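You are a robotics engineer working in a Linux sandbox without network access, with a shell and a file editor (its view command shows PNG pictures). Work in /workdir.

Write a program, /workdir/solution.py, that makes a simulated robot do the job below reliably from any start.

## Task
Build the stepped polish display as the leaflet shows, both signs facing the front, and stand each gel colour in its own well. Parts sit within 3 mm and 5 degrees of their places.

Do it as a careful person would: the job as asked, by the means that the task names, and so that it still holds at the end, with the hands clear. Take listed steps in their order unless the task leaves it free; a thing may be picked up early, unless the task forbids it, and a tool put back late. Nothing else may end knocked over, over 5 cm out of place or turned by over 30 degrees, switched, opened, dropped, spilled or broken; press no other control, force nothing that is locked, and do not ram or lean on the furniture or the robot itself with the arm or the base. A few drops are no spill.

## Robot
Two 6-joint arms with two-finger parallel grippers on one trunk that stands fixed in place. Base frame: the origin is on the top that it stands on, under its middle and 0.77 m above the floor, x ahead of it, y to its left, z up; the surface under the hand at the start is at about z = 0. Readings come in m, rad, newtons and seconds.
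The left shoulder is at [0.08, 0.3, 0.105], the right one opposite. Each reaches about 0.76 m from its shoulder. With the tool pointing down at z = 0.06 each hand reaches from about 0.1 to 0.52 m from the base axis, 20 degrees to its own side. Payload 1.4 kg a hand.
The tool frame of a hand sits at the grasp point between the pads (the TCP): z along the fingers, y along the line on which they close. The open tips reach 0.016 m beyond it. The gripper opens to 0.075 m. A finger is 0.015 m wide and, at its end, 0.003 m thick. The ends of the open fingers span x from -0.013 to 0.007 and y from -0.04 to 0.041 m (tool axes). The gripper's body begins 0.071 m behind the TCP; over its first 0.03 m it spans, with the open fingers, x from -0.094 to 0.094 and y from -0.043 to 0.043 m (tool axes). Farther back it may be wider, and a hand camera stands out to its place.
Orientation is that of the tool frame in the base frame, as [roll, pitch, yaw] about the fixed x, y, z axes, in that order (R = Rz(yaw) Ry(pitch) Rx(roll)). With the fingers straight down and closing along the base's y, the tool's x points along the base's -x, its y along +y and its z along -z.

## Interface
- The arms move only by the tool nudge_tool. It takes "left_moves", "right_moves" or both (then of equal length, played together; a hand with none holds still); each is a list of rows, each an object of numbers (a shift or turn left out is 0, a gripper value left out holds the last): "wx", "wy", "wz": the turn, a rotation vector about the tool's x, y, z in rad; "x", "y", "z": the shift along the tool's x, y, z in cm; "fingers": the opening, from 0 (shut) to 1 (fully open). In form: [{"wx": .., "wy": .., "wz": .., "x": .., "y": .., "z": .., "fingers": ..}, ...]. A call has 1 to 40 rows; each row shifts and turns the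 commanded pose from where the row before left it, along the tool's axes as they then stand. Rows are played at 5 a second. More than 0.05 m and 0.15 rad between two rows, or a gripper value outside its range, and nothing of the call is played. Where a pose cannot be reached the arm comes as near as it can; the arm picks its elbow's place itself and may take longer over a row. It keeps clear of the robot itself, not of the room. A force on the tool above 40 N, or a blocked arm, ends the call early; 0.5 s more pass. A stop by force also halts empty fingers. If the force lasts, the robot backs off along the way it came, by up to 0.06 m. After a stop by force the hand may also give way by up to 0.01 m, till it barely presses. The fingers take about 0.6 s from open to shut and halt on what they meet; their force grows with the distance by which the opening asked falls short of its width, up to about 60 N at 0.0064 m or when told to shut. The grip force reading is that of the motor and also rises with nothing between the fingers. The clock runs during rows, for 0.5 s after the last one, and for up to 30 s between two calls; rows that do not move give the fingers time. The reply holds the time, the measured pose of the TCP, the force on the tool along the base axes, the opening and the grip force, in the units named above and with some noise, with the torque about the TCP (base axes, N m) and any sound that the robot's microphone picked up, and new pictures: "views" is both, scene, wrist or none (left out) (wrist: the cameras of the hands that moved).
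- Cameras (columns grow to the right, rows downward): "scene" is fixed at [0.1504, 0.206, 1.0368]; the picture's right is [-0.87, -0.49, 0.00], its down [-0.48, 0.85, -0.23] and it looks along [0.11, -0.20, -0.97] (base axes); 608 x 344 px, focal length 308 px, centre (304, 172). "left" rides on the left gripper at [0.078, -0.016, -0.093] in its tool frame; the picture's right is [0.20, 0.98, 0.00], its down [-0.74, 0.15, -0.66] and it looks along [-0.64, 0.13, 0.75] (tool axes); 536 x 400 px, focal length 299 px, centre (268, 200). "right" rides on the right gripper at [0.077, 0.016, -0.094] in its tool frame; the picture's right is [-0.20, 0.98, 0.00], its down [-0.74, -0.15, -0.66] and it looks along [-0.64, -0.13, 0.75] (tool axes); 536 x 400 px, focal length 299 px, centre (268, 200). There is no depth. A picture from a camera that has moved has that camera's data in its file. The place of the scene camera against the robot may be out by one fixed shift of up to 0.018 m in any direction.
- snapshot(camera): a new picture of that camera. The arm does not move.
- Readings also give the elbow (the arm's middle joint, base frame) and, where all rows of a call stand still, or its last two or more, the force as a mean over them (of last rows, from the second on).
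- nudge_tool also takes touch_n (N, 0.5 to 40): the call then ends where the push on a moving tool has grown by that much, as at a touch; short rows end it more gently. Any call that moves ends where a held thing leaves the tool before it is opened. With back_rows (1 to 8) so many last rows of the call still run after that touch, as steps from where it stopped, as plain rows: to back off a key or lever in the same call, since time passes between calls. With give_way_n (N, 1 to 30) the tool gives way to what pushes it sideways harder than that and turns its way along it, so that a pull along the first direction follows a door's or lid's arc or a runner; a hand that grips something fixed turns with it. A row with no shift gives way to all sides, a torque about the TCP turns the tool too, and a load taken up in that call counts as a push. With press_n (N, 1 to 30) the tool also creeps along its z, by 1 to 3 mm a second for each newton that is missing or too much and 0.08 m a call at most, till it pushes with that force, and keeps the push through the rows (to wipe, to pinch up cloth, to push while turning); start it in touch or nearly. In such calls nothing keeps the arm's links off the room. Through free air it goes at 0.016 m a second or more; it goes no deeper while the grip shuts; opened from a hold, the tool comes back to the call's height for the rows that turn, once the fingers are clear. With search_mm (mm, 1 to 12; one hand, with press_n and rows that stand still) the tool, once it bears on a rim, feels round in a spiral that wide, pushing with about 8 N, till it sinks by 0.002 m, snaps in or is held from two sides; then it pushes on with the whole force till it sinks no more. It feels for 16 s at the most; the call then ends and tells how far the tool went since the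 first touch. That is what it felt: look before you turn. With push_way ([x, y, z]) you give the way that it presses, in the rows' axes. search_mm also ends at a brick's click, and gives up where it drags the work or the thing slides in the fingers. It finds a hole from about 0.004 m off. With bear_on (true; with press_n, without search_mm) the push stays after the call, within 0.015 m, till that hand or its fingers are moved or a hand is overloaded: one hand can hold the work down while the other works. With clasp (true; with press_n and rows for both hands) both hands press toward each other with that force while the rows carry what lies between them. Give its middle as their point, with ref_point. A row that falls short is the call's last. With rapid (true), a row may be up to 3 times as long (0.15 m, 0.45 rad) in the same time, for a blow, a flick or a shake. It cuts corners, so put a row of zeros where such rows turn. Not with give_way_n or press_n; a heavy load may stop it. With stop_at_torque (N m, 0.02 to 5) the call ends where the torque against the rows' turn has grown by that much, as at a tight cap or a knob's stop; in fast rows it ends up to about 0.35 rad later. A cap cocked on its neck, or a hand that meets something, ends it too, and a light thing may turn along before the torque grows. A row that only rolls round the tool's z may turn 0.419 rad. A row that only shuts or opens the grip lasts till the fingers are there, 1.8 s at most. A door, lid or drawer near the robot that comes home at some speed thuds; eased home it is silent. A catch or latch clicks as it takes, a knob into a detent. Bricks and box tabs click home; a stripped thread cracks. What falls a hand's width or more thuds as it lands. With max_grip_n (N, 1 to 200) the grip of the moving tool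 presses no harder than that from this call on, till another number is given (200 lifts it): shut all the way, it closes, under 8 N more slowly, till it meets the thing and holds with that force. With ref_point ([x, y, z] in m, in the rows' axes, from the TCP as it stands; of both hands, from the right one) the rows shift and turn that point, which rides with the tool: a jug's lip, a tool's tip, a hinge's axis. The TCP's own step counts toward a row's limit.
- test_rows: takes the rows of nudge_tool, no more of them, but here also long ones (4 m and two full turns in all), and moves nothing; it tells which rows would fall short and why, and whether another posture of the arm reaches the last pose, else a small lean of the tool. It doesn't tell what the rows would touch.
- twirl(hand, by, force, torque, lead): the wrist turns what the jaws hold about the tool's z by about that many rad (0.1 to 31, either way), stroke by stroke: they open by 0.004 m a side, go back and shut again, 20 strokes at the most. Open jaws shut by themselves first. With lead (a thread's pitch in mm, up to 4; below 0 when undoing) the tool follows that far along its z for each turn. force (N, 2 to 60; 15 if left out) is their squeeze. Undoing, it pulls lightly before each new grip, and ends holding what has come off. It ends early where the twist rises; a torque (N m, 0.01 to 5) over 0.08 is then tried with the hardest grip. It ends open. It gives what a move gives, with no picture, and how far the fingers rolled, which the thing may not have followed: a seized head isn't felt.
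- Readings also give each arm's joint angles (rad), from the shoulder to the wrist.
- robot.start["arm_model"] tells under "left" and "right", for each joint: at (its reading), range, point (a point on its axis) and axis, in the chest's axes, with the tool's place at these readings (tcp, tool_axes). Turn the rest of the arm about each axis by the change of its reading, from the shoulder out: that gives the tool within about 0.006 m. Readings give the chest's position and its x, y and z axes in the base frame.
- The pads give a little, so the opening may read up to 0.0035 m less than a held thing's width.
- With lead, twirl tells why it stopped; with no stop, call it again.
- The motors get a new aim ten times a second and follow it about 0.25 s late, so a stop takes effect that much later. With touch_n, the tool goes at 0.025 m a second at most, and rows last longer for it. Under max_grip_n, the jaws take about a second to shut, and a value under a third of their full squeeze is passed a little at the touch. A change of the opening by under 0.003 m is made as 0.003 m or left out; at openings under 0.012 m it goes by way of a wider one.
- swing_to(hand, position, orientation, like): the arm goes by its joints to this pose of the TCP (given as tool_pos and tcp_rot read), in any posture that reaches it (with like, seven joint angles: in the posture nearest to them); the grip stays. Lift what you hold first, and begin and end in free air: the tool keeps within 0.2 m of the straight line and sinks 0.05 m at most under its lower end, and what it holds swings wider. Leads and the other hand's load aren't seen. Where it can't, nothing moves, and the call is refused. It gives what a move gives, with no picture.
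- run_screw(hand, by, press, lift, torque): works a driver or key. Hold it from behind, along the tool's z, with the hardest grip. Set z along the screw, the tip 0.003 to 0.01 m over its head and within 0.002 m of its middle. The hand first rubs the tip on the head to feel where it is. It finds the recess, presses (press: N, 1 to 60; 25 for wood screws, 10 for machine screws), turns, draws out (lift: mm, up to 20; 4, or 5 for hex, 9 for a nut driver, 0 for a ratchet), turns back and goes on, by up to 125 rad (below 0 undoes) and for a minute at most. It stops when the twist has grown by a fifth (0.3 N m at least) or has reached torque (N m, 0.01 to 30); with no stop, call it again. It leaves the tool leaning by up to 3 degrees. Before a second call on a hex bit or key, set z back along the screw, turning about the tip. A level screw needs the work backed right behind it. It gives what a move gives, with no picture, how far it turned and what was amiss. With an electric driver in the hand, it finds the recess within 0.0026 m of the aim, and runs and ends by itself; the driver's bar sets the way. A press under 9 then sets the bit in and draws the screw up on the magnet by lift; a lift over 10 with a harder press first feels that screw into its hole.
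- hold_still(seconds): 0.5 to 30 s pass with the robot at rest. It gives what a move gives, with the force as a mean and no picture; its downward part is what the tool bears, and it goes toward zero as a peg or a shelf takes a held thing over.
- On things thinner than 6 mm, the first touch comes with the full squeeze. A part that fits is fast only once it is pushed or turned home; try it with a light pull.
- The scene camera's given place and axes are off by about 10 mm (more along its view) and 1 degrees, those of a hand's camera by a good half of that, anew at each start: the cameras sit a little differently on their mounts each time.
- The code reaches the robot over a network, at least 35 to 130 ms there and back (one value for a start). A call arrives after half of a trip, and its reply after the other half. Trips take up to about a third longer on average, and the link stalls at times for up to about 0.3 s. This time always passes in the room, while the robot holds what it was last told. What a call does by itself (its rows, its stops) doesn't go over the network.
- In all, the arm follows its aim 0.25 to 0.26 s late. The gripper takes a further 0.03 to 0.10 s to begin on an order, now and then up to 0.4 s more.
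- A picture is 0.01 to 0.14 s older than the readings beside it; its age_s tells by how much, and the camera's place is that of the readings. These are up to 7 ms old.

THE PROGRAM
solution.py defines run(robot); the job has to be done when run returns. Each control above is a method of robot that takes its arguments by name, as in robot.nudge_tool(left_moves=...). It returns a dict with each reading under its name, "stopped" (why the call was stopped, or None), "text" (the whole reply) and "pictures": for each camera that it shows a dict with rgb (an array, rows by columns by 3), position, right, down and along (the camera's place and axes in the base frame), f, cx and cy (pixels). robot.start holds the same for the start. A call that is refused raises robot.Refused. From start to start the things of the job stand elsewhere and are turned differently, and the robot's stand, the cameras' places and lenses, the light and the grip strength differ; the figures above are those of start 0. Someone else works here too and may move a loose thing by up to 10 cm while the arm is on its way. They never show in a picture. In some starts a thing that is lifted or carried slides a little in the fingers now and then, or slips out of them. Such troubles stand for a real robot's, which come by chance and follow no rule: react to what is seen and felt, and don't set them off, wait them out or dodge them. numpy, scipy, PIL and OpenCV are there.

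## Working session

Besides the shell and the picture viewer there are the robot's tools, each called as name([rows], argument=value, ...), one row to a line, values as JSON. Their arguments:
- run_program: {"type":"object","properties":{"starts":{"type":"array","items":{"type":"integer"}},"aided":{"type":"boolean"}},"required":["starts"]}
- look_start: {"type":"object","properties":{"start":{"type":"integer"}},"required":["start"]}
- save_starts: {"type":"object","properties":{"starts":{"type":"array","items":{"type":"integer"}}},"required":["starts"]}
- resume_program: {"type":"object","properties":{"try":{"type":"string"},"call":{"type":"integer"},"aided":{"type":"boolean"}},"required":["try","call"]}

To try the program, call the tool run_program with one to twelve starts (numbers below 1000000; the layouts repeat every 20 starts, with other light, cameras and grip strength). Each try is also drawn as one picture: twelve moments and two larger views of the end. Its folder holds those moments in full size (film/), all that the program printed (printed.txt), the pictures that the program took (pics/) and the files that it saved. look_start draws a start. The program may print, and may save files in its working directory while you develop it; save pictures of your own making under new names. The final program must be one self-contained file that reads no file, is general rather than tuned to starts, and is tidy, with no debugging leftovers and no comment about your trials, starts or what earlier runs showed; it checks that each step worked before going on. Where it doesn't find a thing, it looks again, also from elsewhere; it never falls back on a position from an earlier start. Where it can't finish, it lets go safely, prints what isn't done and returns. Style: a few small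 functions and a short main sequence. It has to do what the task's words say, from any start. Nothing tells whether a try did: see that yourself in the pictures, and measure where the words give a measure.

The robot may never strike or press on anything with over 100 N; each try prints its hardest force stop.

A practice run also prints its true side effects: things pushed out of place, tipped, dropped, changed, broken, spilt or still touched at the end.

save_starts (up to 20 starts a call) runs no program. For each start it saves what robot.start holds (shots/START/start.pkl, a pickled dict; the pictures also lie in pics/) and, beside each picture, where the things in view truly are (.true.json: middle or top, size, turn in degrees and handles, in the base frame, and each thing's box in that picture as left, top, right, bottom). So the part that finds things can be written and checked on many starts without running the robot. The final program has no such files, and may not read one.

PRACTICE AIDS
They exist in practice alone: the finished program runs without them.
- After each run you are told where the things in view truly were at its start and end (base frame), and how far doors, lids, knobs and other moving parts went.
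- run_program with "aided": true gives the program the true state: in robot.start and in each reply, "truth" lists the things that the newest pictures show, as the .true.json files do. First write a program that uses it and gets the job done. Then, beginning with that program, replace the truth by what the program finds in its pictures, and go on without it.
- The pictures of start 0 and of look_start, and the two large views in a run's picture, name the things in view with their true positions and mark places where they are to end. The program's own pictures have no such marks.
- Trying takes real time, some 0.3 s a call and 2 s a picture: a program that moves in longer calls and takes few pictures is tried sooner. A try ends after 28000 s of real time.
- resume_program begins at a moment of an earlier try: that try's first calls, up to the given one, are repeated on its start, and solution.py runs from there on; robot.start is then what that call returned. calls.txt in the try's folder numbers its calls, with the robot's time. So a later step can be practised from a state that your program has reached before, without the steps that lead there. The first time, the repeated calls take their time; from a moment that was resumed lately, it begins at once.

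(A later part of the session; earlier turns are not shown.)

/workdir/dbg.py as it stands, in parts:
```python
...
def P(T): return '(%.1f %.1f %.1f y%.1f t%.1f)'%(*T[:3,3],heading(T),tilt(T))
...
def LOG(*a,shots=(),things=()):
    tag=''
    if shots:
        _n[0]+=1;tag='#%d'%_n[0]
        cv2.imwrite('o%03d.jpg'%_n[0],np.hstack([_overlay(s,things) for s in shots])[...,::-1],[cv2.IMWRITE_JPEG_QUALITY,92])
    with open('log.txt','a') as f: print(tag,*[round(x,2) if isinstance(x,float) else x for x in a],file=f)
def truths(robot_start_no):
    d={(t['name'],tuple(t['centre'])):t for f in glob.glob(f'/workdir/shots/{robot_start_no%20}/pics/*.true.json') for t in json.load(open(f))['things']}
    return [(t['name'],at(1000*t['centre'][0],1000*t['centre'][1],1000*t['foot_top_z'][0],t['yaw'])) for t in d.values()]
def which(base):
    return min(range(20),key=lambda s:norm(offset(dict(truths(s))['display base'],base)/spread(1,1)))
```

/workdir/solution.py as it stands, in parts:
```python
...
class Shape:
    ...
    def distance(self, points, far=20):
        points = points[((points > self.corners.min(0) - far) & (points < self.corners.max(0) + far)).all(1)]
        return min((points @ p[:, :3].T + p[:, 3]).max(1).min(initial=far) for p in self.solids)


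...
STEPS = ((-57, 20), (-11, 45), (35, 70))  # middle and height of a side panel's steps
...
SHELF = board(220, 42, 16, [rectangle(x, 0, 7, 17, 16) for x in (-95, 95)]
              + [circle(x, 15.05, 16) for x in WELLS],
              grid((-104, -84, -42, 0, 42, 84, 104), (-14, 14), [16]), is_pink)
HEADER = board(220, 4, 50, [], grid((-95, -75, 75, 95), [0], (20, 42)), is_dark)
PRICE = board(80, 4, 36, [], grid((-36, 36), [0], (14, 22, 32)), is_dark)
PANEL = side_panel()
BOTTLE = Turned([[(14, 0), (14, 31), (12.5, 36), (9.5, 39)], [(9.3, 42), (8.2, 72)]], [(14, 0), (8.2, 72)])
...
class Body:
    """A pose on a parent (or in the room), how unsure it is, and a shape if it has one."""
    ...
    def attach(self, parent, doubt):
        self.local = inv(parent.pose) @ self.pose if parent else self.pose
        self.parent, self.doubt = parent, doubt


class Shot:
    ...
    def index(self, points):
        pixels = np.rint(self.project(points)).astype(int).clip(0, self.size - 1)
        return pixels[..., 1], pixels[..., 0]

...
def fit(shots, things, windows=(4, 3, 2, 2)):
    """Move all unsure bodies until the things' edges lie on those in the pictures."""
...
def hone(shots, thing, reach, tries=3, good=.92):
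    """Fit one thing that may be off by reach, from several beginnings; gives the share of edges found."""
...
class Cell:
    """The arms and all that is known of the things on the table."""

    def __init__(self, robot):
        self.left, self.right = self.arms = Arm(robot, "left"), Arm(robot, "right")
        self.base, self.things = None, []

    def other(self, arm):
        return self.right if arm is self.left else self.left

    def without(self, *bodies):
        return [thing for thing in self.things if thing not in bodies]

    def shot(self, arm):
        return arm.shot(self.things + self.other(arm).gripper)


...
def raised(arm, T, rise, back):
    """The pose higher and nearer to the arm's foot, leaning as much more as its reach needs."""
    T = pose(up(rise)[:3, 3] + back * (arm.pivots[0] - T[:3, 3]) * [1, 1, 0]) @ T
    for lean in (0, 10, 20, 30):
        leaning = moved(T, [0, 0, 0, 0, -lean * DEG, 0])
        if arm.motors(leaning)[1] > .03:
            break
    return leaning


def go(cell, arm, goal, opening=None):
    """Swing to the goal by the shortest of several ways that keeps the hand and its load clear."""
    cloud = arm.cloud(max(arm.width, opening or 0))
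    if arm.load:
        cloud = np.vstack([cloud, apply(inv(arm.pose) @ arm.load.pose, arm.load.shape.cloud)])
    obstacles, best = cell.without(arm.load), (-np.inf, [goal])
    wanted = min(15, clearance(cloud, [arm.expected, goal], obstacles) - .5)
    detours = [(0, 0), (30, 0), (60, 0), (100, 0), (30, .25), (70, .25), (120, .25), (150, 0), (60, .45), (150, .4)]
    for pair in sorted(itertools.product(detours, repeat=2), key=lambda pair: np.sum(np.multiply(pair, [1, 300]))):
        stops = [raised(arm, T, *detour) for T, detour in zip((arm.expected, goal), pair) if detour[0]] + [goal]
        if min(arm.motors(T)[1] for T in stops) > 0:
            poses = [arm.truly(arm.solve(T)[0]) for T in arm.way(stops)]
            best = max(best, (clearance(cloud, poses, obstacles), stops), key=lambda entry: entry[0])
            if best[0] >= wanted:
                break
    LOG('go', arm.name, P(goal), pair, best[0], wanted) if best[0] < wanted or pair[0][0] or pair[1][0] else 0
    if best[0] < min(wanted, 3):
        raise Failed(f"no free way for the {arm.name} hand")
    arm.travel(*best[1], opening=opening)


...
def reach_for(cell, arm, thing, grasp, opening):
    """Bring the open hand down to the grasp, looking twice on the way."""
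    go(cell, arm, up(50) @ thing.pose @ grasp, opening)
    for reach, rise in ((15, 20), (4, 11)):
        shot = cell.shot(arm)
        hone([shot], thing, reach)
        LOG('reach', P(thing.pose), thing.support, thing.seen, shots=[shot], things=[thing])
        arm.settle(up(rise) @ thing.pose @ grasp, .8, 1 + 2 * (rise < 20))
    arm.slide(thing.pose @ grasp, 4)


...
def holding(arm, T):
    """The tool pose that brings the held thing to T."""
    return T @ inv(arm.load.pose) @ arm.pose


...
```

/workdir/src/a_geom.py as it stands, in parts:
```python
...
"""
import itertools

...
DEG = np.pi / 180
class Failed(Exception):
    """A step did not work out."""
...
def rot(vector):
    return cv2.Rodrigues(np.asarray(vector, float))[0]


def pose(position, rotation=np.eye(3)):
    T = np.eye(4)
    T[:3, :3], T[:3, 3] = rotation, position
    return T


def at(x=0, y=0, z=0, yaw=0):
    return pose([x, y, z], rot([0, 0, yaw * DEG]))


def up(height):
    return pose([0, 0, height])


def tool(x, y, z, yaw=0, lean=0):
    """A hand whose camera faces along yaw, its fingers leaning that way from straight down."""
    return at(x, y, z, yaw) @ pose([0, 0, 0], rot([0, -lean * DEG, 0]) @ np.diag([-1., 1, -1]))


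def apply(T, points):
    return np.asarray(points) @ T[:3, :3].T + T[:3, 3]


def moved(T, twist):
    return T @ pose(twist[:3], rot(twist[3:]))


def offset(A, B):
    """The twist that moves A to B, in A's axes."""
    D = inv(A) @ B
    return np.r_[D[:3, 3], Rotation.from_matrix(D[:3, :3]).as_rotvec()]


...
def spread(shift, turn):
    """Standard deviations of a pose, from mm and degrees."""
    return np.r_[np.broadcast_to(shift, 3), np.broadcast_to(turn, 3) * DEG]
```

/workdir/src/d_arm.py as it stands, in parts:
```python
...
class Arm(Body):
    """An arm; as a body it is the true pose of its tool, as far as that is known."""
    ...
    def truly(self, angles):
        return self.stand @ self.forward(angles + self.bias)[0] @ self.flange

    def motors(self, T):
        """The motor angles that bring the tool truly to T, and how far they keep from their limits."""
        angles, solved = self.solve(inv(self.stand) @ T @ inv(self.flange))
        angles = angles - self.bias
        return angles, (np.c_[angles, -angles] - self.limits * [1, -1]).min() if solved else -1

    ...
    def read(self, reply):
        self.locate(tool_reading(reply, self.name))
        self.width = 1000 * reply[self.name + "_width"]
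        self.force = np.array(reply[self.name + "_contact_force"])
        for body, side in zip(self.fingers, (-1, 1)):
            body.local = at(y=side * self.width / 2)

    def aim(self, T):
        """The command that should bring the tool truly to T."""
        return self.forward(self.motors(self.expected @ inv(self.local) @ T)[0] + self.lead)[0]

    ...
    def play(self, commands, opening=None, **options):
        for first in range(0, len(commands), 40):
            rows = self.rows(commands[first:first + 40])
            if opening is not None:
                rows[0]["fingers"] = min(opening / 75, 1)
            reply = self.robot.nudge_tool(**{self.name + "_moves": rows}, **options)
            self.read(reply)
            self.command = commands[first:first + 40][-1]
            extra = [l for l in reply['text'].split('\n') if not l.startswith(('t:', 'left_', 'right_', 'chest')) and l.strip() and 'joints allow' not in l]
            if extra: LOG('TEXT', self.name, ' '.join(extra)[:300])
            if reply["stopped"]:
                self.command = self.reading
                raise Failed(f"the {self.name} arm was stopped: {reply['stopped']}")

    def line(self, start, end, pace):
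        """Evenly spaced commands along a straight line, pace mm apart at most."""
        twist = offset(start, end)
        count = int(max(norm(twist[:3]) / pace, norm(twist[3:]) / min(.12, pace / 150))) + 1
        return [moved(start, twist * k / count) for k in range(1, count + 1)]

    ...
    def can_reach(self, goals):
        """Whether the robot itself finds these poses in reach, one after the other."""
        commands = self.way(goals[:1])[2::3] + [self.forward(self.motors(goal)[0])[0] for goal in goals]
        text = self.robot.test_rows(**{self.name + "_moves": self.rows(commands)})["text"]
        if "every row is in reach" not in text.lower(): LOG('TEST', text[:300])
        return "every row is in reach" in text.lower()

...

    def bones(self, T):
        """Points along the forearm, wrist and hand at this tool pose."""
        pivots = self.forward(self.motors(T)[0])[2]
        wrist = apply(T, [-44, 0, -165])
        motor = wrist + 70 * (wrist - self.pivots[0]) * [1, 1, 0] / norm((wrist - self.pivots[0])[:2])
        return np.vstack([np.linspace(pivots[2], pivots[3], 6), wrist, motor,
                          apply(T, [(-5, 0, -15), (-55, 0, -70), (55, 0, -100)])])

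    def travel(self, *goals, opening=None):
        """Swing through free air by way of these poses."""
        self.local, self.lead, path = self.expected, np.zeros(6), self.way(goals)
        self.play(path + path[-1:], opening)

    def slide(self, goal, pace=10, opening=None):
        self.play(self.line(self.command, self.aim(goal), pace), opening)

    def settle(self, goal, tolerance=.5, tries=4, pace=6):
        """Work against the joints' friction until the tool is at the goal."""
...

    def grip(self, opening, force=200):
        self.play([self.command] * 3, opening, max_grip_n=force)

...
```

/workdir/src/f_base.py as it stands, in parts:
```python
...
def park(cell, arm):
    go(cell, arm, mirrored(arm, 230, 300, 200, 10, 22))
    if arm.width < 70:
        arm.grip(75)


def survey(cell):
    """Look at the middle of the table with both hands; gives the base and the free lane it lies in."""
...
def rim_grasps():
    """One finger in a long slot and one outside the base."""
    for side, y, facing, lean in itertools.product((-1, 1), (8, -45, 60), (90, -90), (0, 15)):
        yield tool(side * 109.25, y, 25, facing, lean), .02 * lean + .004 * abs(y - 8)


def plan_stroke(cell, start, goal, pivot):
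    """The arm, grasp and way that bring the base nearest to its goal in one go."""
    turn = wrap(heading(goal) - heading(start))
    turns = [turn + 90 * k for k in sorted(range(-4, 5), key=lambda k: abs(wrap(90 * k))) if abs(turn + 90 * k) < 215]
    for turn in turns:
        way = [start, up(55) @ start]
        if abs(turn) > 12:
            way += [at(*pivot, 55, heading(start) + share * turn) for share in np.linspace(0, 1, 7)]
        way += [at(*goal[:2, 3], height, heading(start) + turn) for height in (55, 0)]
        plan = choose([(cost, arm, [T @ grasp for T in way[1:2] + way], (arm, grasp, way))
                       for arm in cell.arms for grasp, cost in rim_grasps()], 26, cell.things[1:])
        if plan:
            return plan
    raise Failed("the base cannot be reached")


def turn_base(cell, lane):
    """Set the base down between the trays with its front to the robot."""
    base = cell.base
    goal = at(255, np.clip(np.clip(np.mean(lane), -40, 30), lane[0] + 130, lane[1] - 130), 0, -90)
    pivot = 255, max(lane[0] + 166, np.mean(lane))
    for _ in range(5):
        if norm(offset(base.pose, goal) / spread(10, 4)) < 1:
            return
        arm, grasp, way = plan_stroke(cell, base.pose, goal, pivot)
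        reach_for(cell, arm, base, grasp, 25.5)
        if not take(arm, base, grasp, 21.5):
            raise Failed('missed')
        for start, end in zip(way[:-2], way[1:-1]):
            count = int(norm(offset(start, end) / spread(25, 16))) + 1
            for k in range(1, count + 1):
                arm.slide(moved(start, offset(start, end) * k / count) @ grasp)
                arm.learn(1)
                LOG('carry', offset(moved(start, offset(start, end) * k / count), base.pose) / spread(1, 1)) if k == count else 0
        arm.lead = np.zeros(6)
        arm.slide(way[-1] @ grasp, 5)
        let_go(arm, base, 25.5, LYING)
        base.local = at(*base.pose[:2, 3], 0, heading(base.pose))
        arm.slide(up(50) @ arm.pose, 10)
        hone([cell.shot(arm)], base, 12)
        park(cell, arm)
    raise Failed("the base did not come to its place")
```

```bash
cd /workdir && python3 - <<'E'
s=open('src/d_arm.py').read()
a=s.index("            extra = [l for l");b=s.index("    def line(")
s=s[:a]+'''            trouble = reply["stopped"] or reply.get(self.name + " hand out of reach, approached as far as the arm can")
            if trouble:
                LOG('TROUBLE', self.name, trouble[:200], P(self.reading), P(self.command))
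                self.resume()
                raise Failed(f"the {self.name} arm did not get there: {trouble}")

    def resume(self):
        """Make the place where the arm stopped its commanded pose."""
        self.command, self.lead = self.reading, np.zeros(6)
        with contextlib.suppress(self.robot.Refused):
            self.read(self.robot.swing_to(hand=self.name, position=(self.reading[:3, 3] / 1000).tolist(),
                                          orientation=Rotation.from_matrix(self.reading[:3, :3]).as_euler("xyz").tolist()))

'''+s[b:]
a=s.index("    def bones(");b=s.index("    def travel(")
s=s[:a]+s[b:]
s=s.replace('''    def grip(self''','''    def relax(self):
        """Stop pressing on whatever the hand touches."""
        self.lead = np.zeros(6)
        self.play(self.line(self.command, self.reading, 5))

    def grip(self''')
open('src/d_arm.py','w').write(s)
s=open('src/a_geom.py').read()
s=s.replace("import itertools","import collections\nimport contextlib\nimport itertools")
open('src/a_geom.py','w').write(s)
s=open('src/f_base.py').read()
s=s.replace('''        plan = choose([(cost, arm, [T @ grasp for T in way[1:2] + way], (arm, grasp, way))
                       for arm in cell.arms for grasp, cost in rim_grasps()], 26, cell.things[1:])
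        if plan:
            return plan''','''        _, plan = choose([(cost, arm, [T @ grasp for T in way[1:2] + way], (arm, grasp, way))
                          for arm in cell.arms for grasp, cost in rim_grasps()], 26, cell.things[1:])
        if plan:
            return plan''')
s=s.replace('''        if not take(arm, base, grasp, 21.5):
            raise Failed('missed')
''','''        take(arm, base, grasp, 21.5)
''')
s=s.replace('''                LOG('carry', offset(moved(start, offset(start, end) * k / count), base.pose) / spread(1, 1)) if k == count else 0
''','')
open('src/f_base.py','w').write(s)
E
cat > src/ee_hand.py <<'E'


# ---------------------------------------------------------------- finding a way

LYING = spread((8, 8, 0), (0, 0, 2.5))
IN_JAWS = spread((2, .12, 2), (.15, 2, .15))


class Cell:
    """The arms and all that is known of the things on the table."""

    def __init__(self, robot):
        self.left, self.right = self.arms = Arm(robot, "left"), Arm(robot, "right")
        self.base, self.things = None, []

    def other(self, arm):
        return self.right if arm is self.left else self.left

    def without(self, *bodies):
        return [thing for thing in self.things if thing not in bodies]

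    def shot(self, arm):
        return arm.shot(self.things + self.other(arm).gripper)


def clearances(cloud, poses, things):
    """How near these points of a hand come to the table and the things at each pose, up to 20 mm."""
    placed = [(inv(thing.pose), thing.shape, apply(thing.pose, thing.shape.corners)) for thing in things]
    boxes = np.reshape([(corners.min(0) - 20, corners.max(0) + 20) for _, _, corners in placed], (-1, 2, 3))
    for T in poses:
        points = apply(T, cloud)
        near = ((boxes[:, 0] < points.max(0)) & (boxes[:, 1] > points.min(0))).all(1)
        yield min([20, points[:, 2].min()] + [shape.distance(apply(back, points))
                                              for back, shape, _ in itertools.compress(placed, near)])


def choose(options, opening, obstacles):
    """Cost and plan of the best option (cost, arm, poses, plan): clear of the obstacles and well in reach."""
    rated = []
    for cost, arm, poses, plan in options:
        slack = min(arm.motors(T)[1] for T in poses)
        room = min(clearances(arm.cloud(opening), poses, obstacles)) if slack > .04 else 0
        if room > 1.5:
            rated.append((cost - min(slack / .2, 1) - 2 * min(room / 10, 1), len(rated), arm, poses, plan, slack, room))
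    for cost, _, arm, poses, plan, slack, room in sorted(rated)[:12]:
        if arm.can_reach(poses):
            CHOSE[cost] = (arm.name, P(poses[-1]), round(slack, 2), round(room, 1))
            return cost, plan
    return np.inf, None


def raised(arm, T, rise, back):
    """The pose higher and nearer to the arm's foot, leaning as much more as its reach needs."""
    T = pose(up(rise)[:3, 3] + back * (arm.pivots[0] - T[:3, 3]) * [1, 1, 0]) @ T
    for lean in (0, 10, 20, 30):
        leaning = moved(T, [0, 0, 0, 0, -lean * DEG, 0])
        if arm.motors(leaning)[1] > .04:
            break
    return leaning


def go(cell, arm, goal, opening=None):
    """Swing to the goal by the shortest of several ways that keeps the hand and its load clear."""
    cloud = arm.cloud(max(arm.width, opening or 0))
    if arm.load:
        cloud = np.vstack([cloud, apply(inv(arm.pose) @ arm.load.pose, arm.load.shape.cloud)])
    obstacles, ends = cell.without(arm.load), (arm.expected, goal)
    rooms, best, way = list(clearances(cloud, ends, obstacles)), -7, None
    detours = [(0, 0), (30, 0), (60, 0), (100, 0), (30, .25), (70, .25), (120, .25), (150, 0), (60, .45), (150, .4)]
    for pair in sorted(itertools.product(detours, repeat=2), key=lambda pair: np.sum(np.multiply(pair, [1, 300]))):
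        stops = [raised(arm, T, *detour) for T, detour in zip(ends, pair) if detour[0]] + [goal]
        solved = [arm.motors(T) for T in stops]
        if min(slack for _, slack in solved) <= 0:
            continue
        angles, margin = [arm.angles] + [q for q, _ in solved], np.inf
        poses = [arm.truly(q) for a, b in zip(angles, angles[1:]) for q in np.linspace(a, b, int(50 * abs(b - a).max()) + 2)]
        for T, room in zip(poses, clearances(cloud, poses, obstacles)):
            wanted = min(15, *[r - 1 + .15 * norm((T - end)[:3, 3]) for r, end in zip(rooms, ends)])
            margin = min(margin, room - wanted if room > min(3, min(rooms) - 1) else -np.inf)
            if margin <= best:
                break
        if margin > best:
            best, way, _pair = margin, stops, pair
        if best >= 0:
            break
    if way is None:
        LOG('NO WAY', P(ends[0]), P(goal), rooms)
        raise Failed(f"no free way for the {arm.name} hand")
    LOG('go', arm.name, P(goal), _pair, best, np.round(rooms)) if best < 0 else 0
    arm.travel(*way, opening=opening)


# ---------------------------------------------------------------- taking and placing

def reach_for(cell, arm, thing, grasp, opening):
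    """Bring the open hand down to the grasp, looking twice on the way."""
    go(cell, arm, up(50) @ thing.pose @ grasp, opening)
    for reach, rise in ((15, 20), (4, 11)):
        shot = cell.shot(arm)
        hone([shot], thing, reach)
        LOG('reach', P(thing.pose), thing.support, thing.seen, shots=[shot], things=[thing])
        if thing.support < .6:
            raise Failed("it is not where it was")
        arm.settle(up(rise) @ thing.pose @ grasp, .8, 1 + 2 * (rise < 20))
    arm.slide(thing.pose @ grasp, 4)


def take(arm, thing, grasp, width, force=200):
    arm.grip(0, force)
    slip = offset(thing.pose @ grasp, arm.pose)
    LOG('take', arm.width, slip / spread(1, 1))
    if abs(arm.width - width) > 3.2:
        raise Failed("the fingers missed it")
    jaws = Body(moved(np.eye(4), -slip * [1, 0, 1, 0, 1, 0]), IN_JAWS, parent=arm)
    thing.local, thing.doubt, thing.parent, arm.load = inv(grasp), np.zeros(6), jaws, thing


def let_go(arm, thing, opening, doubt, parent=None):
    arm.relax()
    thing.attach(parent, doubt)
    arm.load = None
    arm.grip(opening)


def holding(arm, T):
    """The tool pose that brings the held thing to T."""
    return T @ inv(arm.load.pose) @ arm.pose


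def displaced(seat, tip, far, near):
    """The pose that leaves a part's ends, at plus and minus tip, this far from their places."""
    return seat @ pose(np.add(far, near) / 2, rot(np.cross(tip, np.subtract(far, near)) / (2 * tip @ tip)))


def astray(part, seat, point):
    """How far this point of the part is from its place, in the seat's axes."""
    return apply(inv(seat) @ part.pose, point) - point


def peck(arm, seat, end, rim, place, poses):
    """Lower one end of the held part at spot after spot round its place until it sinks past the rim."""
    bias = np.zeros(2)
    for k in range(24):
        spot = place + .38 * k ** .5 * np.array([np.cos(2.4 * k), np.sin(2.4 * k)])
        lifted, pressed = (arm.aim(holding(arm, poses(np.r_[spot + bias, rim + z]))) for z in (2.5, -4))
        rise = [up(6.5) @ arm.command] * 0
        arm.play(arm.line(arm.command, lifted, 4) + [lifted] + arm.line(lifted, pressed, 2.3))
        miss = astray(arm.load, seat, end)
        PECKS.append(np.r_[miss[:2] - place, miss[2] - rim].round(1).tolist())
        if miss[2] < rim - 1.3:
            return True
        bias = np.clip(bias + .5 * (spot - miss[:2]), -2, 2)
    return False


def insert(cell, arm, kind, seat, mates):
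    """Line the held part up by sight, feel its far end in, then its near end, and push it home."""
    part, rim = arm.load, kind.depth
    facing = (inv(part.pose) @ arm.pose)[:3, 0] * [-1, -1, 0]
    facing = facing / norm(facing)
    tip, inset, slope = kind.half * facing, -kind.inset * facing[:2], np.array([0, 0, kind.slope])
    for height in (8, 4):
        shot = cell.shot(arm)
        if height == 8:
            hone([shot], part, 5)
            hone([shot], mates[0], 8)
        fit([shot], mates + [part])
        LOG('align', offset(seat(), part.pose) / spread(1, 1), [round(t.support, 2) for t in mates + [part]], shots=[shot], things=mates + [part])
        hover = np.r_[inset, rim + height - 1]
        arm.settle(holding(arm, displaced(seat(), tip, hover, hover + slope)), .6, 2)
    PECKS.clear()
    ok = peck(arm, seat(), tip, rim, inset, lambda far: displaced(seat(), tip, far, far + slope))
    LOG('  far', ok, PECKS); PECKS.clear()
    if not ok:
        return False
    far = np.r_[astray(part, seat(), tip)[:2] - 1.3 * inset, max(rim - 6, 0)]
    if kind.slope:
        ok = peck(arm, seat(), -tip, rim, -.3 * inset, lambda near: displaced(seat(), tip, far + facing * (facing @ (near - far)), near))
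        LOG('  near', ok, PECKS)
        if not ok:
            return False
    for extra in (2, 4, 7):
        ends = [astray(part, seat(), end) * [1, 1, 0] - [0, 0, extra] for end in (tip, -tip)]
        arm.slide(holding(arm, displaced(seat(), tip, *ends)), 3)
        LOG('  push', astray(part, seat(), tip), astray(part, seat(), -tip), arm.force)
        if max(astray(part, seat(), end)[2] for end in (tip, -tip)) < 1.2:
            return True
    return False


Kind = collections.namedtuple("Kind", "shape grasps turns width opening depth half inset slope loose snug")
PANELS = Kind(PANEL, [(tool(0, -11, 48, 90, 30), 0)], [0], 5.5, 22, 10, 80, 3, 8,
              spread((8, 8, .3), (.1, 3, 2.5)), spread((.4, .4, .3), (.15, 1.5, .25)))
SHELVES = Kind(SHELF, [(tool(x, 0, 19, 0, lean), .01 * (abs(x) + lean)) for x in (0, 21, -21) for lean in (0, 12, 24)],
               [0, 180], 41.5, 54, 16, 95, 0, 7, LYING, spread((.5, .5, .4), (.5, .2, .25)))
HEADERS = Kind(HEADER, [(tool(0, 0, 46, yaw, lean), .01 * lean) for yaw in (0, 180) for lean in (15, 25, 35)],
               [0], 3.5, 20, 20, 95, 0, 7, spread((8, 8, .3), (3, .1, 2.5)), spread((2, .4, .4), (1.5, .2, .25)))
PRICES = Kind(PRICE, [(tool(0, 0, 36, yaw, lean), .01 * lean) for yaw in (0, 180) for lean in (0, 12, 24)],
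              [0], 3.5, 14, 10, 40, 3, 6, spread((8, 8, .3), (3, .1, 2.5)), spread((.4, .4, .4), (2, .3, .4)))


def plan(cell, arm, kind, part, seat):
    """The best grasp, with the turns of the part and of its seat that go with it."""
    plans, obstacles = [], cell.without(part)
    for grasp, cost in kind.grasps:
        ends = [choose([(cost, arm, [up(z) @ T @ at(yaw=turn) @ grasp for z in (rise, rise / 2, 0)], at(yaw=turn))
                        for turn in kind.turns], kind.opening, obstacles)
                for T, rise in ((part.pose, 50), (seat, kind.depth + 20))]
        plans.append((ends[0][0] + ends[1][0], grasp, ends[0][1], ends[1][1], [e[0] for e in ends]))
    cost, *best, _c = min(plans, key=lambda entry: entry[0])
    LOG('plan', P(best[0]), [CHOSE.get(c) for c in _c])
    if cost == np.inf:
        raise Failed("no grasp fits")
    return best


def mount(cell, arm, kind, part, seat, mates):
    """Take a part from where it is and put it in its seat."""
    grasp, own_turn, seat_turn = plan(cell, arm, kind, part, seat())
    part.local = part.local @ own_turn
    reach_for(cell, arm, part, grasp, kind.opening)
    take(arm, part, grasp, kind.width)
    arm.slide(up(16) @ arm.pose, 4)
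    arm.slide(up(24) @ arm.pose)
    shot = cell.shot(arm)
    hone([shot], part, 5)
    LOG('held', part.support, part.seen, offset(np.eye(4), part.parent.local) / spread(1, 1), shots=[shot], things=[part])
    go(cell, arm, holding(arm, up(kind.depth + 20) @ seat() @ seat_turn))
    for _ in range(3):
        if insert(cell, arm, kind, lambda: seat() @ seat_turn, mates):
            break
        arm.slide(holding(arm, up(kind.depth + 15) @ seat() @ seat_turn), 4)
    else:
        raise Failed("it did not go in")
    let_go(arm, part, kind.opening, kind.snug, cell.base)
    part.local = part.local @ inv(seat_turn)
    arm.slide(up(kind.depth + 20) @ arm.pose, 8)
    shot = cell.shot(arm)
    fit([shot], mates + [part])
    LOG('free', offset(seat(), part.pose) / spread(1, 1), [round(t.support, 2) for t in mates + [part]], shots=[shot], things=mates + [part])
E
cat >> dbg.py <<'E'
PECKS=[];CHOSE={}
E
cat > ex6.py <<'E'

def run(robot):
    cell=Cell(robot)
    cell.base,lane=survey(cell);base=cell.base;cell.things.append(base)
    st=which(base.pose);LOG(st,P(base.pose),lane)
    T=truths(st)
    panels=sorted([Body(T,PANELS.loose,PANEL) for n,T in T if n=='side panel'],key=lambda b:-b.pose[1,3])
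    shelves=sorted([Body(T,LYING,SHELF) for n,T in T if n=='bottle shelf'],key=lambda b:-b.pose[0,3])
    header,price=Body(dict(T)['header sign'],HEADERS.loose,HEADER),Body(dict(T)['price sign'],PRICES.loose,PRICE)
    cell.things+=panels+shelves+[header,price]+[Body(T,LYING,BOTTLE) for n,T in T if 'gel' in n]
    turn_base(cell,lane);LOG('base',P(base.pose))
    base.doubt=spread((2,2,0),(0,0,.7))
    def across(y,z,drop):
        a,b=[apply(p.pose,[0,y,z]) for p in panels]
        return at(*((a+b)/2-[0,0,drop]),np.arctan2(*(b-a)[1::-1])/DEG)
    for k,(panel,side) in enumerate(zip(panels,(-1,1))):
        mount(cell,cell.right,PANELS,panel,lambda:base.pose@at(95*side,8,6),[base]+panels[:k])
    park(cell,cell.right)
    for k,(shelf,(y,z)) in enumerate(zip(shelves,STEPS)):
        mount(cell,cell.left,SHELVES,shelf,lambda:across(y,z+16,16),[base]+panels+shelves[:k])
    park(cell,cell.left)
    mount(cell,cell.right,HEADERS,header,lambda:across(69,165,20),panels+[base]+shelves)
    park(cell,cell.right)
    mount(cell,cell.left,PRICES,price,lambda:base.pose@at(0,-87,6),[base]+panels+shelves)
    park(cell,cell.left)
E
cat src/*.py dbg.py ex6.py > solution.py; python3 -c "exec(open('solution.py').read())"
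```

```text
(no output)
```

run_program(starts=[10,3])

```text
start 10: the program crashed; ended at 365 s after 306 calls; force stops 0; side effects: wj shelf1 is still touched; picture: runs/017_start10/film.png
truly, at the start (base frame, m): display base middle [0.293, 0.039, 0.008], turned -80.0 degrees; header sign middle [0.282, -0.462, 0.029], turned 179.0 degrees; price sign middle [0.381, 0.318, 0.022], turned -89.0 degrees; bottle shelf middle [0.176, 0.319, 0.02], turned -88.0 degrees; bottle shelf middle [0.249, 0.317, 0.02], turned -90.0 degrees; bottle shelf middle [0.322, 0.314, 0.02], turned -89.0 degrees; side panel middle [0.291, -0.412, 0.087], turned -91.0 degrees; side panel middle [0.292, -0.362, 0.087], turned -91.0 degrees; pink gel polish middle [0.313, -0.225, 0.04], turned 7.0 degrees; red gel polish middle [0.188, -0.272, 0.04], turned -90.0 degrees; orange gel polish middle [0.356, -0.167, 0.04], turned -173.0 degrees; yellow gel polish middle [0.246, -0.214, 0.04], turned -90.0 degrees; green gel polish middle [0.362, -0.272, 0.04], turned -90.0 degrees; teal gel polish middle [0.188, -0.156, 0.04], turned -90.0 degrees; blue gel polish middle [0.24, -0.259, 0.04], turned 104.0 degrees; purple gel polish middle [0.362, -0.214, 0.04], turned -90.0 degrees
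truly, at the end (base frame, m): display base middle [0.254, 0.032, 0.008], turned -90.0 degrees; header sign middle [0.282, -0.462, 0.029], turned 179.0 degrees; price sign middle [0.381, 0.318, 0.022], turned -89.0 degrees; bottle shelf middle [0.176, 0.319, 0.02], turned -88.0 degrees; bottle shelf middle [0.248, 0.026, 0.086], turned -91.0 degrees; bottle shelf middle [0.205, 0.032, 0.034], turned -90.0 degrees; side panel middle [0.261, -0.063, 0.089], turned -90.0 degrees; side panel middle [0.262, 0.127, 0.089], turned -90.0 degrees; pink gel polish middle [0.313, -0.225, 0.04], turned 7.0 degrees; red gel polish middle [0.188, -0.272, 0.04], turned -90.0 degrees; orange gel polish middle [0.356, -0.167, 0.04], turned -173.0 degrees; yellow gel polish middle [0.246, -0.214, 0.04], turned -90.0 degrees; green gel polish middle [0.362, -0.272, 0.04], turned -90.0 degrees; teal gel polish middle [0.188, -0.156, 0.04], turned -90.0 degrees; blue gel polish middle [0.24, -0.259, 0.04], turned 104.0 degrees; purple gel polish middle [0.362, -0.214, 0.04], turned -90.0 degrees
Traceback (most recent call last):
  File "solution.py", line 1113, in run
    mount(cell,cell.left,SHELVES,shelf,lambda:across(y,z+16,16),[base]+panels+shelves[:k])
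    ~~~~~^^^^^^^^^^^^^^^^^^^^^^^^^^^^^^^^^^^^^^^^^^^^^^^^^^^^^^^^^^^^^^^^^^^^^^^^^^^^^^^^^
  File "solution.py", line 963, in mount
    raise Failed("it did not go in")
<run_path>.Failed: it did not go in

start 3: the program ran to its end; ended at 460 s after 429 calls; force stops 0; side effects: none; picture: runs/017_start3/film.png
truly, at the start (base frame, m): display base middle [0.302, -0.006, 0.008], turned -4.0 degrees; header sign middle [0.308, -0.518, 0.029], turned -173.0 degrees; price sign middle [0.43, 0.25, 0.022], turned -89.0 degrees; bottle shelf middle [0.225, 0.25, 0.02], turned -88.0 degrees; bottle shelf middle [0.298, 0.248, 0.02], turned -90.0 degrees; bottle shelf middle [0.371, 0.246, 0.02], turned -89.0 degrees; side panel middle [0.31, -0.468, 0.087], turned -83.0 degrees; side panel middle [0.304, -0.418, 0.087], turned -83.0 degrees; pink gel polish middle [0.354, -0.264, 0.04], turned -90.0 degrees; red gel polish middle [0.238, -0.322, 0.04], turned -90.0 degrees; orange gel polish middle [0.412, -0.206, 0.04], turned -90.0 degrees; yellow gel polish middle [0.296, -0.264, 0.04], turned -90.0 degrees; green gel polish middle [0.412, -0.322, 0.04], turned -90.0 degrees; teal gel polish middle [0.238, -0.206, 0.04], turned -90.0 degrees; blue gel polish middle [0.296, -0.322, 0.04], turned -90.0 degrees; purple gel polish middle [0.412, -0.264, 0.04], turned -90.0 degrees
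truly, at the end (base frame, m): display base middle [0.254, -0.022, 0.008], turned -89.0 degrees; header sign middle [0.332, -0.025, 0.176], turned -90.0 degrees; price sign middle [0.167, -0.023, 0.024], turned -89.0 degrees; bottle shelf middle [0.298, -0.021, 0.084], turned -90.0 degrees; bottle shelf middle [0.252, -0.022, 0.059], turned -90.0 degrees; bottle shelf middle [0.205, -0.022, 0.034], turned -90.0 degrees; side panel middle [0.263, -0.117, 0.089], turned -89.0 degrees; side panel middle [0.262, 0.073, 0.089], turned -89.0 degrees; pink gel polish middle [0.354, -0.264, 0.04], turned -90.0 degrees; red gel polish middle [0.238, -0.322, 0.04], turned -90.0 degrees; orange gel polish middle [0.412, -0.206, 0.04], turned -90.0 degrees; yellow gel polish middle [0.296, -0.264, 0.04], turned -90.0 degrees; green gel polish middle [0.412, -0.322, 0.04], turned -90.0 degrees; teal gel polish middle [0.238, -0.206, 0.04], turned -90.0 degrees; blue gel polish middle [0.296, -0.322, 0.04], turned -90.0 degrees; purple gel polish middle [0.412, -0.264, 0.04], turned -90.0 degrees
```

```bash
cd /workdir && cut -c1-230 runs/017_start3/log.txt; echo; grep -A60 'plan' runs/017_start10/log.txt | cut -c1-260 | grep -v reach | tail -42
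```

```text
 3 (303.2 -6.0 0.0 y-3.6 t0.0) (-172.0, 126.0)
#1 reach (303.1 -5.1 0.0 y-3.5 t0.0) 0.96 470
#2 reach (303.1 -4.6 0.0 y-3.5 t0.0) 0.94 405
 take 21.4 [ 0.48 -0.18  0.02  0.05 -0.19  0.05]
 base (256.0 -22.9 0.0 y-89.5 t0.0)
 plan (0.0 -11.0 48.0 y-90.0 t150.0) [('right', '(252.2 72.1 54.0 y-179.5 t150.0)', 0.52, 20), ('right', '(252.2 72.1 54.0 y-179.5 t150.0)', 0.52, 20)]
#3 reach (304.5 -417.7 4.0 y-83.2 t0.2) 0.87 325
#4 reach (306.2 -417.5 4.0 y-83.0 t0.4) 0.89 319
 take 5.6 [-0.37  0.38 -0.27  0.13 -0.07  0.06]
#5 held 0.86 157 [ 0.34  0.   -0.2  -0.19  0.54 -0.06]
#6 align [ 3.48 -1.12 26.38 -0.89 -0.3   0.1 ] [1.0, 0.98]
#7 align [ 1.6  -5.61 20.01 -3.15 -0.39  0.36] [1.0, 0.97]
   far True [[-0.6, 0.3, -2.7]]
   near True [[-0.2, -0.2, -5.0]]
   push [-1.26  1.67  0.13] [-0.07  1.67  0.35] [-0.6  1.1  2.3]
#8 free [ 0.01  1.49  0.15 -0.07  0.02  0.26] [0.99, 0.95]
 plan (0.0 -11.0 48.0 y-90.0 t150.0) [('right', '(253.2 -117.6 54.0 y-179.5 t150.0)', 0.74, 20), ('right', '(253.2 -117.6 54.0 y-179.5 t150.0)', 0.74, 20)]
#9 reach (311.1 -466.2 4.0 y-82.9 t0.2) 0.87 323
#10 reach (312.0 -466.7 4.0 y-83.0 t0.4) 0.92 319
 take 5.6 [-1.37 -0.34 -1.42  0.32 -0.19 -0.12]
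#11 held 0.93 163 [ 1.06  0.01  0.7  -0.13  0.56 -0.04]
#12 align [ 2.34 -2.77 27.48 -0.27  0.1   0.73] [1.0, 0.0, 0.94]
#13 align [ 0.99 -4.05 20.25 -2.79 -0.07  0.25] [0.99, 0.0, 0.9]
   far True [[-1.2, -0.8, -3.0]]
   near True [[-0.5, -0.3, -2.5]]
   push [-1.98  1.67  4.62] [-0.9   1.67  4.7 ] [ 0.7 -1.   4.9]
   push [-2.35  2.24  4.09] [-1.1   2.25  3.65] [-0.8 -1.4  6.4]
   push [-2.45  2.4   3.97] [-1.03  2.4   3.4 ] [-2.1 -2.4  9.1]
#14 align [ 2.43 -3.83 21.37 -3.15 -0.69  0.12] [0.98, 0.0, 0.92]
#15 align [-0.46 -4.08 20.42 -3.27 -0.04 -0.28] [0.99, 0.0, 0.91]
   far True [[-0.3, 0.4, -2.3]]
   near True [[0.1, -0.3, -3.4]]
   push [-2.06  1.49 -0.12] [-0.36  1.5  -0.08] [-0.2  0.   0.8]
#16 free [ 0.03  0.8  -0.    0.06  0.12  0.2 ] [1.0, 0.0, 0.91]
 plan (0.0 0.0 19.0 y180.0 t180.0) [('left', '(207.8 -22.7 45.1 y90.2 t180.0)', 0.27, 13.1), ('left', '(207.8 -22.7 45.1 y90.2 t180.0)', 0.27, 13.1)]
#17 reach (371.8 245.1 12.0 y-88.9 t0.0) 0.9 313
#18 reach (372.0 245.0 12.0 y-88.9 t0.0) 0.89 319
 take 41.8 [-0.53  0.71 -1.26 -0.27  0.17  0.11]
#19 held 0.94 214 [ 1.15 -0.03  1.54  0.1  -0.19 -0.05]
#20 align [-1.49  2.09 33.17 -0.69  0.07 -0.14] [0.99, 0.0, 0.97, 0.92]
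#21 align [ 1.46  0.73 25.44 -0.14  1.8  -0.19] [0.99, 0.0, 0.91, 0.93]
   far True [[1.6, -0.5, 0.6], [1.2, 0.2, 0.5], [1.6, -0.3, 0.6], [-1.3, -1.0, -4.3]]
   near True [[-1.2, -1.2, -5.6]]
   push [-0.49 -1.64  0.81] [-0.49 -1.23  1.29] [-0.7  0.   1.7]
   push [ 0.24 -2.33  0.59] [ 0.24 -1.54  0.69] [0.2 1.4 2.7]
#22 free [-0.49 -1.07  0.82  0.06 -0.06  0.01] [0.97, 0.0, 0.94, 0.85]
 plan (0.0 0.0 19.0 y180.0 t168.0) [('left', '(252.8 -22.9 70.1 y90.2 t168.0)', 0.38, 10.4), ('left', '(252.8 -22.9 70.1 y90.2 t168.0)', 0.38, 10.4)]
#23 reach (299.2 247.7 12.0 y-90.1 t0.0) 0.92 301
#24 reach (299.2 247.8 12.0 y-90.2 t0.0) 0.91 318
 take 41.8 [-1.03  1.38 -1.38 -0.38 -0.12  0.05]
#25 held 0.93 237 [ 0.95 -0.03  1.14  0.06  0.14 -0.06]
#26 align [-2.1  -2.64 31.84 -0.77  0.75 -0.31] [1.0, 0.0, 0.89, 1.0, 0.95]
#27 align [-0.73  1.15 24.66 -0.13  2.33  0.21] [1.0, 0.0, 0.92, 1.0, 0.97]
   far True [[-2.5, 1.1, 0.4], [-1.0, -0.0, 0.7], [-0.6, -0.1, 0.7], [0.3, 0.8, 0.6], [-0.0, 0.5, 0.6], [1.2, 0.2, 0.9], [-0.0, 0.7, 0.7], [-0.5, -1.5, -4.7]]
   near True [[-1.3, 1.0, -0.3], [-1.0, 0.9, -0.4], [-0.1, -1.2, -5.1]]
   push [ 1.75 -0.84  0.64] [ 1.75 -0.06 -0.15] [ 0.1 -0.2  1.5]
#28 free [-0.3  -0.6   0.15 -0.06 -0.16 -0.15] [1.0, 0.0, 0.85, 0.99, 0.85]
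 plan (0.0 0.0 19.0 y180.0 t156.0) [('left', '(299.1 -21.9 95.1 y90.3 t156.0)', 0.48, 11.0), ('left', '(299.1 -21.9 95.1 y90.3 t156.0)', 0.48, 11.0)]
#29 reach (225.4 250.1 12.0 y-88.1 t0.0) 0.86 281
#30 reach (226.0 249.8 12.0 y-88.2 t0.0) 0.92 320
 take 41.5 [-0.99  0.67 -1.31 -0.15  0.02  0.01]
#31 held 0.97 248 [ 1.36 -0.01  1.25  0.06  0.12  0.12]
#32 align [-4.32 -2.14 32.02 -0.5   0.96  0.16] [1.0, 0.0, 0.85, 0.97, 0.98, 0.95]
#33 align [-1.05 -0.58 24.36 -0.38  2.56  0.14] [1.0, 0.0, 0.88, 0.95, 0.97, 0.94]
   far True [[1.6, 0.3, 0.2], [2.2, -0.0, 0.1], [1.6, -0.1, 0.3], [0.9, -0.1, 0.2], [-0.7, -0.4, -2.9]]
   near True [[-0.9, 1.0, 0.6], [-0.3, 1.1, 0.2], [0.8, -0.5, -3.2]]
   push [2.12 0.48 0.98] [ 2.12 -0.16  0.54] [ 1.3 -1.   1. ]
#34 free [ 0.41 -0.22  0.16  0.1  -0.05  0.05] [1.0, 0.0, 0.95, 0.94, 0.96, 0.88]
 plan (0.0 0.0 46.0 y-0.0 t145.0) [('right', '(308.0 -518.0 50.0 y-173.0 t145.0)', 0.73, 20), ('right', '(332.8 -21.3 197.2 y-89.8 t145.0)', 0.2, 20)]
#35 reach (309.6 -518.7 3.9 y-173.0 t0.8) 0.92 169
#36 reach (317.4 -517.6 3.9 y-172.7 t1.1) 0.94 198
 take 3.1 [-0.98  0.62  0.25 -0.21 -0.04  0.02]
#37 held 0.93 119 [-0.81 -0.05 -2.7   0.22  0.49 -0.06]
#38 align [ 1.04  1.63 35.93 -0.97 -0.19 -0.15] [0.95, 0.0, 0.6, 0.25, 1.0, 1.0, 0.92]
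#39 align [-0.42  0.06 30.28 -0.03 -2.11  0.19] [0.93, 0.0, 0.35, 0.7, 1.0, 1.0, 0.94]
   far True [[-0.2, 0.4, -4.8]]
   near True [[-0.6, 0.8, -4.2]]
   push [-2.01  2.82 -0.12] [-2.01  1.52 -0.37] [ 0.3 -0.4  0. ]
#40 free [-2.27  1.77 -0.07  1.76  0.12 -0.15] [0.88, 0.0, 0.0, 0.0, 1.0, 1.0, 0.85]
 plan (0.0 0.0 36.0 y180.0 t180.0) [('left', '(430.0 250.0 40.0 y-89.0 t180.0)', 0.29, 20), ('left', '(167.1 -23.2 42.0 y90.8 t180.0)', 0.33, 4.4)]
#41 reach (431.0 248.6 4.0 y-89.5 t1.7) 0.68 95
#42 reach (432.2 247.2 4.0 y-89.7 t0.8) 0.86 84
 take 3.1 [ 0.13 -0.65 -0.75  0.35  0.   -0.14]
#43 held 0.69 78 [ 2.44  0.01 -0.57  0.03  0.36  0.02]
#44 align [-2.27 -4.47 30.03  0.26 -0.16  0.19] [0.83, 0.0, 0.25, 0.99, 0.98, 1.0, 0.96]
#45 align [-1.76  0.79 19.18  0.03  4.48  0.12] [0.82, 0.0, 0.25, 0.99, 0.95, 0.8, 0.96]
   far False [[0.2, -0.5, -0.1], [0.2, 0.5, -0.1], [0.1, -0.3, -0.4], [0.5, 0.7, -0.4], [0.0, -0.0, -0.1], [0.5, -0.3, -0.2], [-0.2, 0.1, -0.3], [-1.2, -0.7, -0.3], [0.9, 0.2, -0.3], [-0.1, -0.2, -0.2], [-0.2, -0.6, -0.2], [0.8, 0
#46 align [-1.51 -0.06 21.54  0.3   0.25  0.06] [0.82, 0.0, 0.25, 0.98, 0.97, 1.0, 1.0]
#47 align [-2.71  0.89 18.87 -0.02  4.02  0.35] [0.78, 0.0, 0.25, 0.97, 0.91, 0.75, 0.96]
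   far True [[0.4, -0.9, -2.0]]
   near True [[-0.3, 0.3, -5.7]]
   push [ 0.69 -0.04  0.27] [0.7  0.24 1.23] [ 0.  -0.5  2.8]
   push [0.8  0.06 0.28] [0.8  0.26 0.99] [ 0.3 -0.3  3.3]
#48 free [ 0.68 -1.19  0.93 -0.8  -0.04 -0.37] [0.93, 0.0, 0.75, 0.96, 0.99, 0.97, 0.93]

 take 5.6 [-0.89 -0.08  0.17  0.09 -0.07 -0.01]
#5 held 0.88 146 [ 0.17  0.09  0.18 -0.22  0.51 -0.01]
#6 align [ 1.59 -2.37 25.77 -0.72 -0.56  0.26] [0.99, 0.93]
#7 align [-0.07 -6.22 20.1  -3.16 -0.12  0.32] [1.0, 0.97]
   far True [[-0.2, 0.6, -8.2]]
   near True [[-0.4, -0.0, -4.8]]
   push [-0.66  1.22  0.67] [-0.66  1.22  0.83] [-0.4  0.5  1.6]
#8 free [-0.18  2.07  1.07 -0.08  0.69  0.02] [0.99, 0.19]
 plan (0.0 -11.0 48.0 y-90.0 t150.0) [('right', '(251.7 -61.6 54.0 y179.5 t150.0)', 0.69, 20), ('right', '(251.7 -61.6 54.0 y179.5 t150.0)', 0.69, 20)]
 take 5.6 [ 0.55 -0.16  0.42  0.14  0.03  0.46]
#11 held 0.92 145 [-1.12  0.05  0.06 -0.2   0.59 -0.08]
#12 align [ 1.68 -0.44 29.6   0.07 -0.34  0.16] [0.98, 0.0, 0.96]
#13 align [-0.02 -3.59 20.19 -2.94 -0.1   0.1 ] [0.99, 0.0, 0.92]
   far True [[0.1, 0.3, -3.6]]
   near True [[-0.8, -0.4, -4.6]]
   push [-0.86  1.43  0.64] [-0.21  1.43  0.51] [-0.9  0.   1.9]
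#14 free [ 0.09  2.04  0.54  0.06 -0.15  0.03] [1.0, 0.0, 0.94]
 plan (0.0 0.0 19.0 y180.0 t180.0) [('left', '(208.2 33.1 45.8 y89.4 t180.0)', 0.35, 13.8), ('left', '(208.2 33.1 45.8 y89.4 t180.0)', 0.35, 13.8)]
 take 41.8 [ 0.47 -0.44 -0.36 -0.22 -0.02  0.19]
#17 held 0.96 171 [ 0.75 -0.03  0.34  0.01 -0.13 -0.1 ]
#18 align [-0.67  1.66 34.97 -0.79 -0.24 -0.32] [0.99, 0.0, 0.94, 0.95]
#19 align [ 1.89 -0.03 24.81 -0.25  2.03  0.02] [0.98, 0.0, 0.6, 0.97]
   far True [[1.6, 0.1, 0.5], [1.4, 0.5, 0.5], [1.1, -0.2, 0.2], [-0.1, -0.4, 0.4], [-1.4, -0.6, -2.3]]
   near True [[-1.7, -0.1, -1.5]]
   push [-1.21 -0.14  0.44] [-1.21 -0.19  0.27] [-0.8  0.1  1. ]
#20 free [-0.86 -0.46  0.46 -0.   -0.04  0.12] [0.98, 0.0, 0.78, 0.97]
 plan (0.0 0.0 19.0 y180.0 t180.0) [('left', '(253.7 32.7 70.7 y89.4 t180.0)', 0.22, 11.5), ('left', '(253.7 32.7 70.7 y89.4 t180.0)', 0.22, 11.5)]
 take 41.8 [-0.27 -0.39  0.19  0.08  0.    0.09]
#23 held 0.92 171 [ 0.92 -0.03 -0.34  0.01 -0.1  -0.  ]
#24 align [ 0.36 -0.86 32.9  -0.89 -0.37 -0.26] [1.0, 0.0, 0.65, 0.99, 0.95]
#25 align [ 3.2   2.33 27.24  0.01  1.54  0.17] [1.0, 0.0, 0.3, 0.88, 0.95]
   far False [[3.3, 2.9, 6.5], [2.6, 2.5, 6.3], [2.2, 2.5, 6.2], [1.1, 2.4, 6.2], [1.4, 2.3, 5.9], [1.4, 2.0, 5.8], [1.1, 2.5, 5.9], [1.4, 2.1, 5.8], [2.0, 2.1, 5.7], [0.3, 2.8, 5.5], [0.9, 1.8, 5.5], [1.0, 3.6, 5.3], [-0.2, 1.7, 5.1], [1.9, 2.3, 5.4], [0.3, 3
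#26 align [-0.46  2.63 24.32  0.88  0.09 -0.04] [0.95, 0.0, 0.2, 0.86, 0.96]
#27 align [ 0.91  1.84 26.47  0.03  1.28  0.41] [1.0, 0.0, 0.4, 0.86, 0.95]
   far True [[0.3, 2.3, 1.5], [0.0, 2.2, 1.1], [-1.2, 1.6, 0.7], [-0.2, 1.7, 0.9], [-1.0, 1.8, 0.5], [-0.2, 1.5, 0.4], [-0.2, 1.7, 0.2], [-1.6, 1.3, 0.1], [0.3, 1.6, 0.0], [-0.9, 1.9, -0.3], [-0.5, 1.3, 0.1], [0.0, 1.5, 0.0], [-0.7, 1.6, -0.3], [0.4, 1.4, -0.1
   near True [[-6.1, -0.5, -7.4]]
   push [-5.93 -0.18 -1.67] [-5.89 -0.01  2.06] [ 0.7 -4.4  8.9]
   push [-5.71 -0.17 -1.78] [-5.68  0.19  1.76] [-0.3 -4.5 10.4]
   push [-5.61 -0.07 -1.88] [-5.58  0.29  1.66] [ 1.4 -5.3 13.3]
#28 align [-3.68 -1.33 13.7  -0.99  1.58  0.1 ] [0.98, 0.0, 0.0, 0.98, 0.93]
#29 align [-2.68 -1.78 16.1  -0.66  4.14  0.26] [0.99, 0.0, 0.0, 0.94, 0.94]
   far False [[0.7, -0.5, -0.2], [0.6, -0.2, -0.1], [0.8, -1.2, -0.2], [0.6, -0.4, -0.2], [0.0, 0.4, -0.1], [0.6, -0.8, -0.3], [0.6, -0.3, -0.5], [0.2, -0.6, -0.2], [1.6, -0.3, -0.6], [0.9, -0.0, -0.4], [1.4, -0.8, -0.4], [2.1, 0.5, -0.4], [1.1, -0.7, -0.4], [
```

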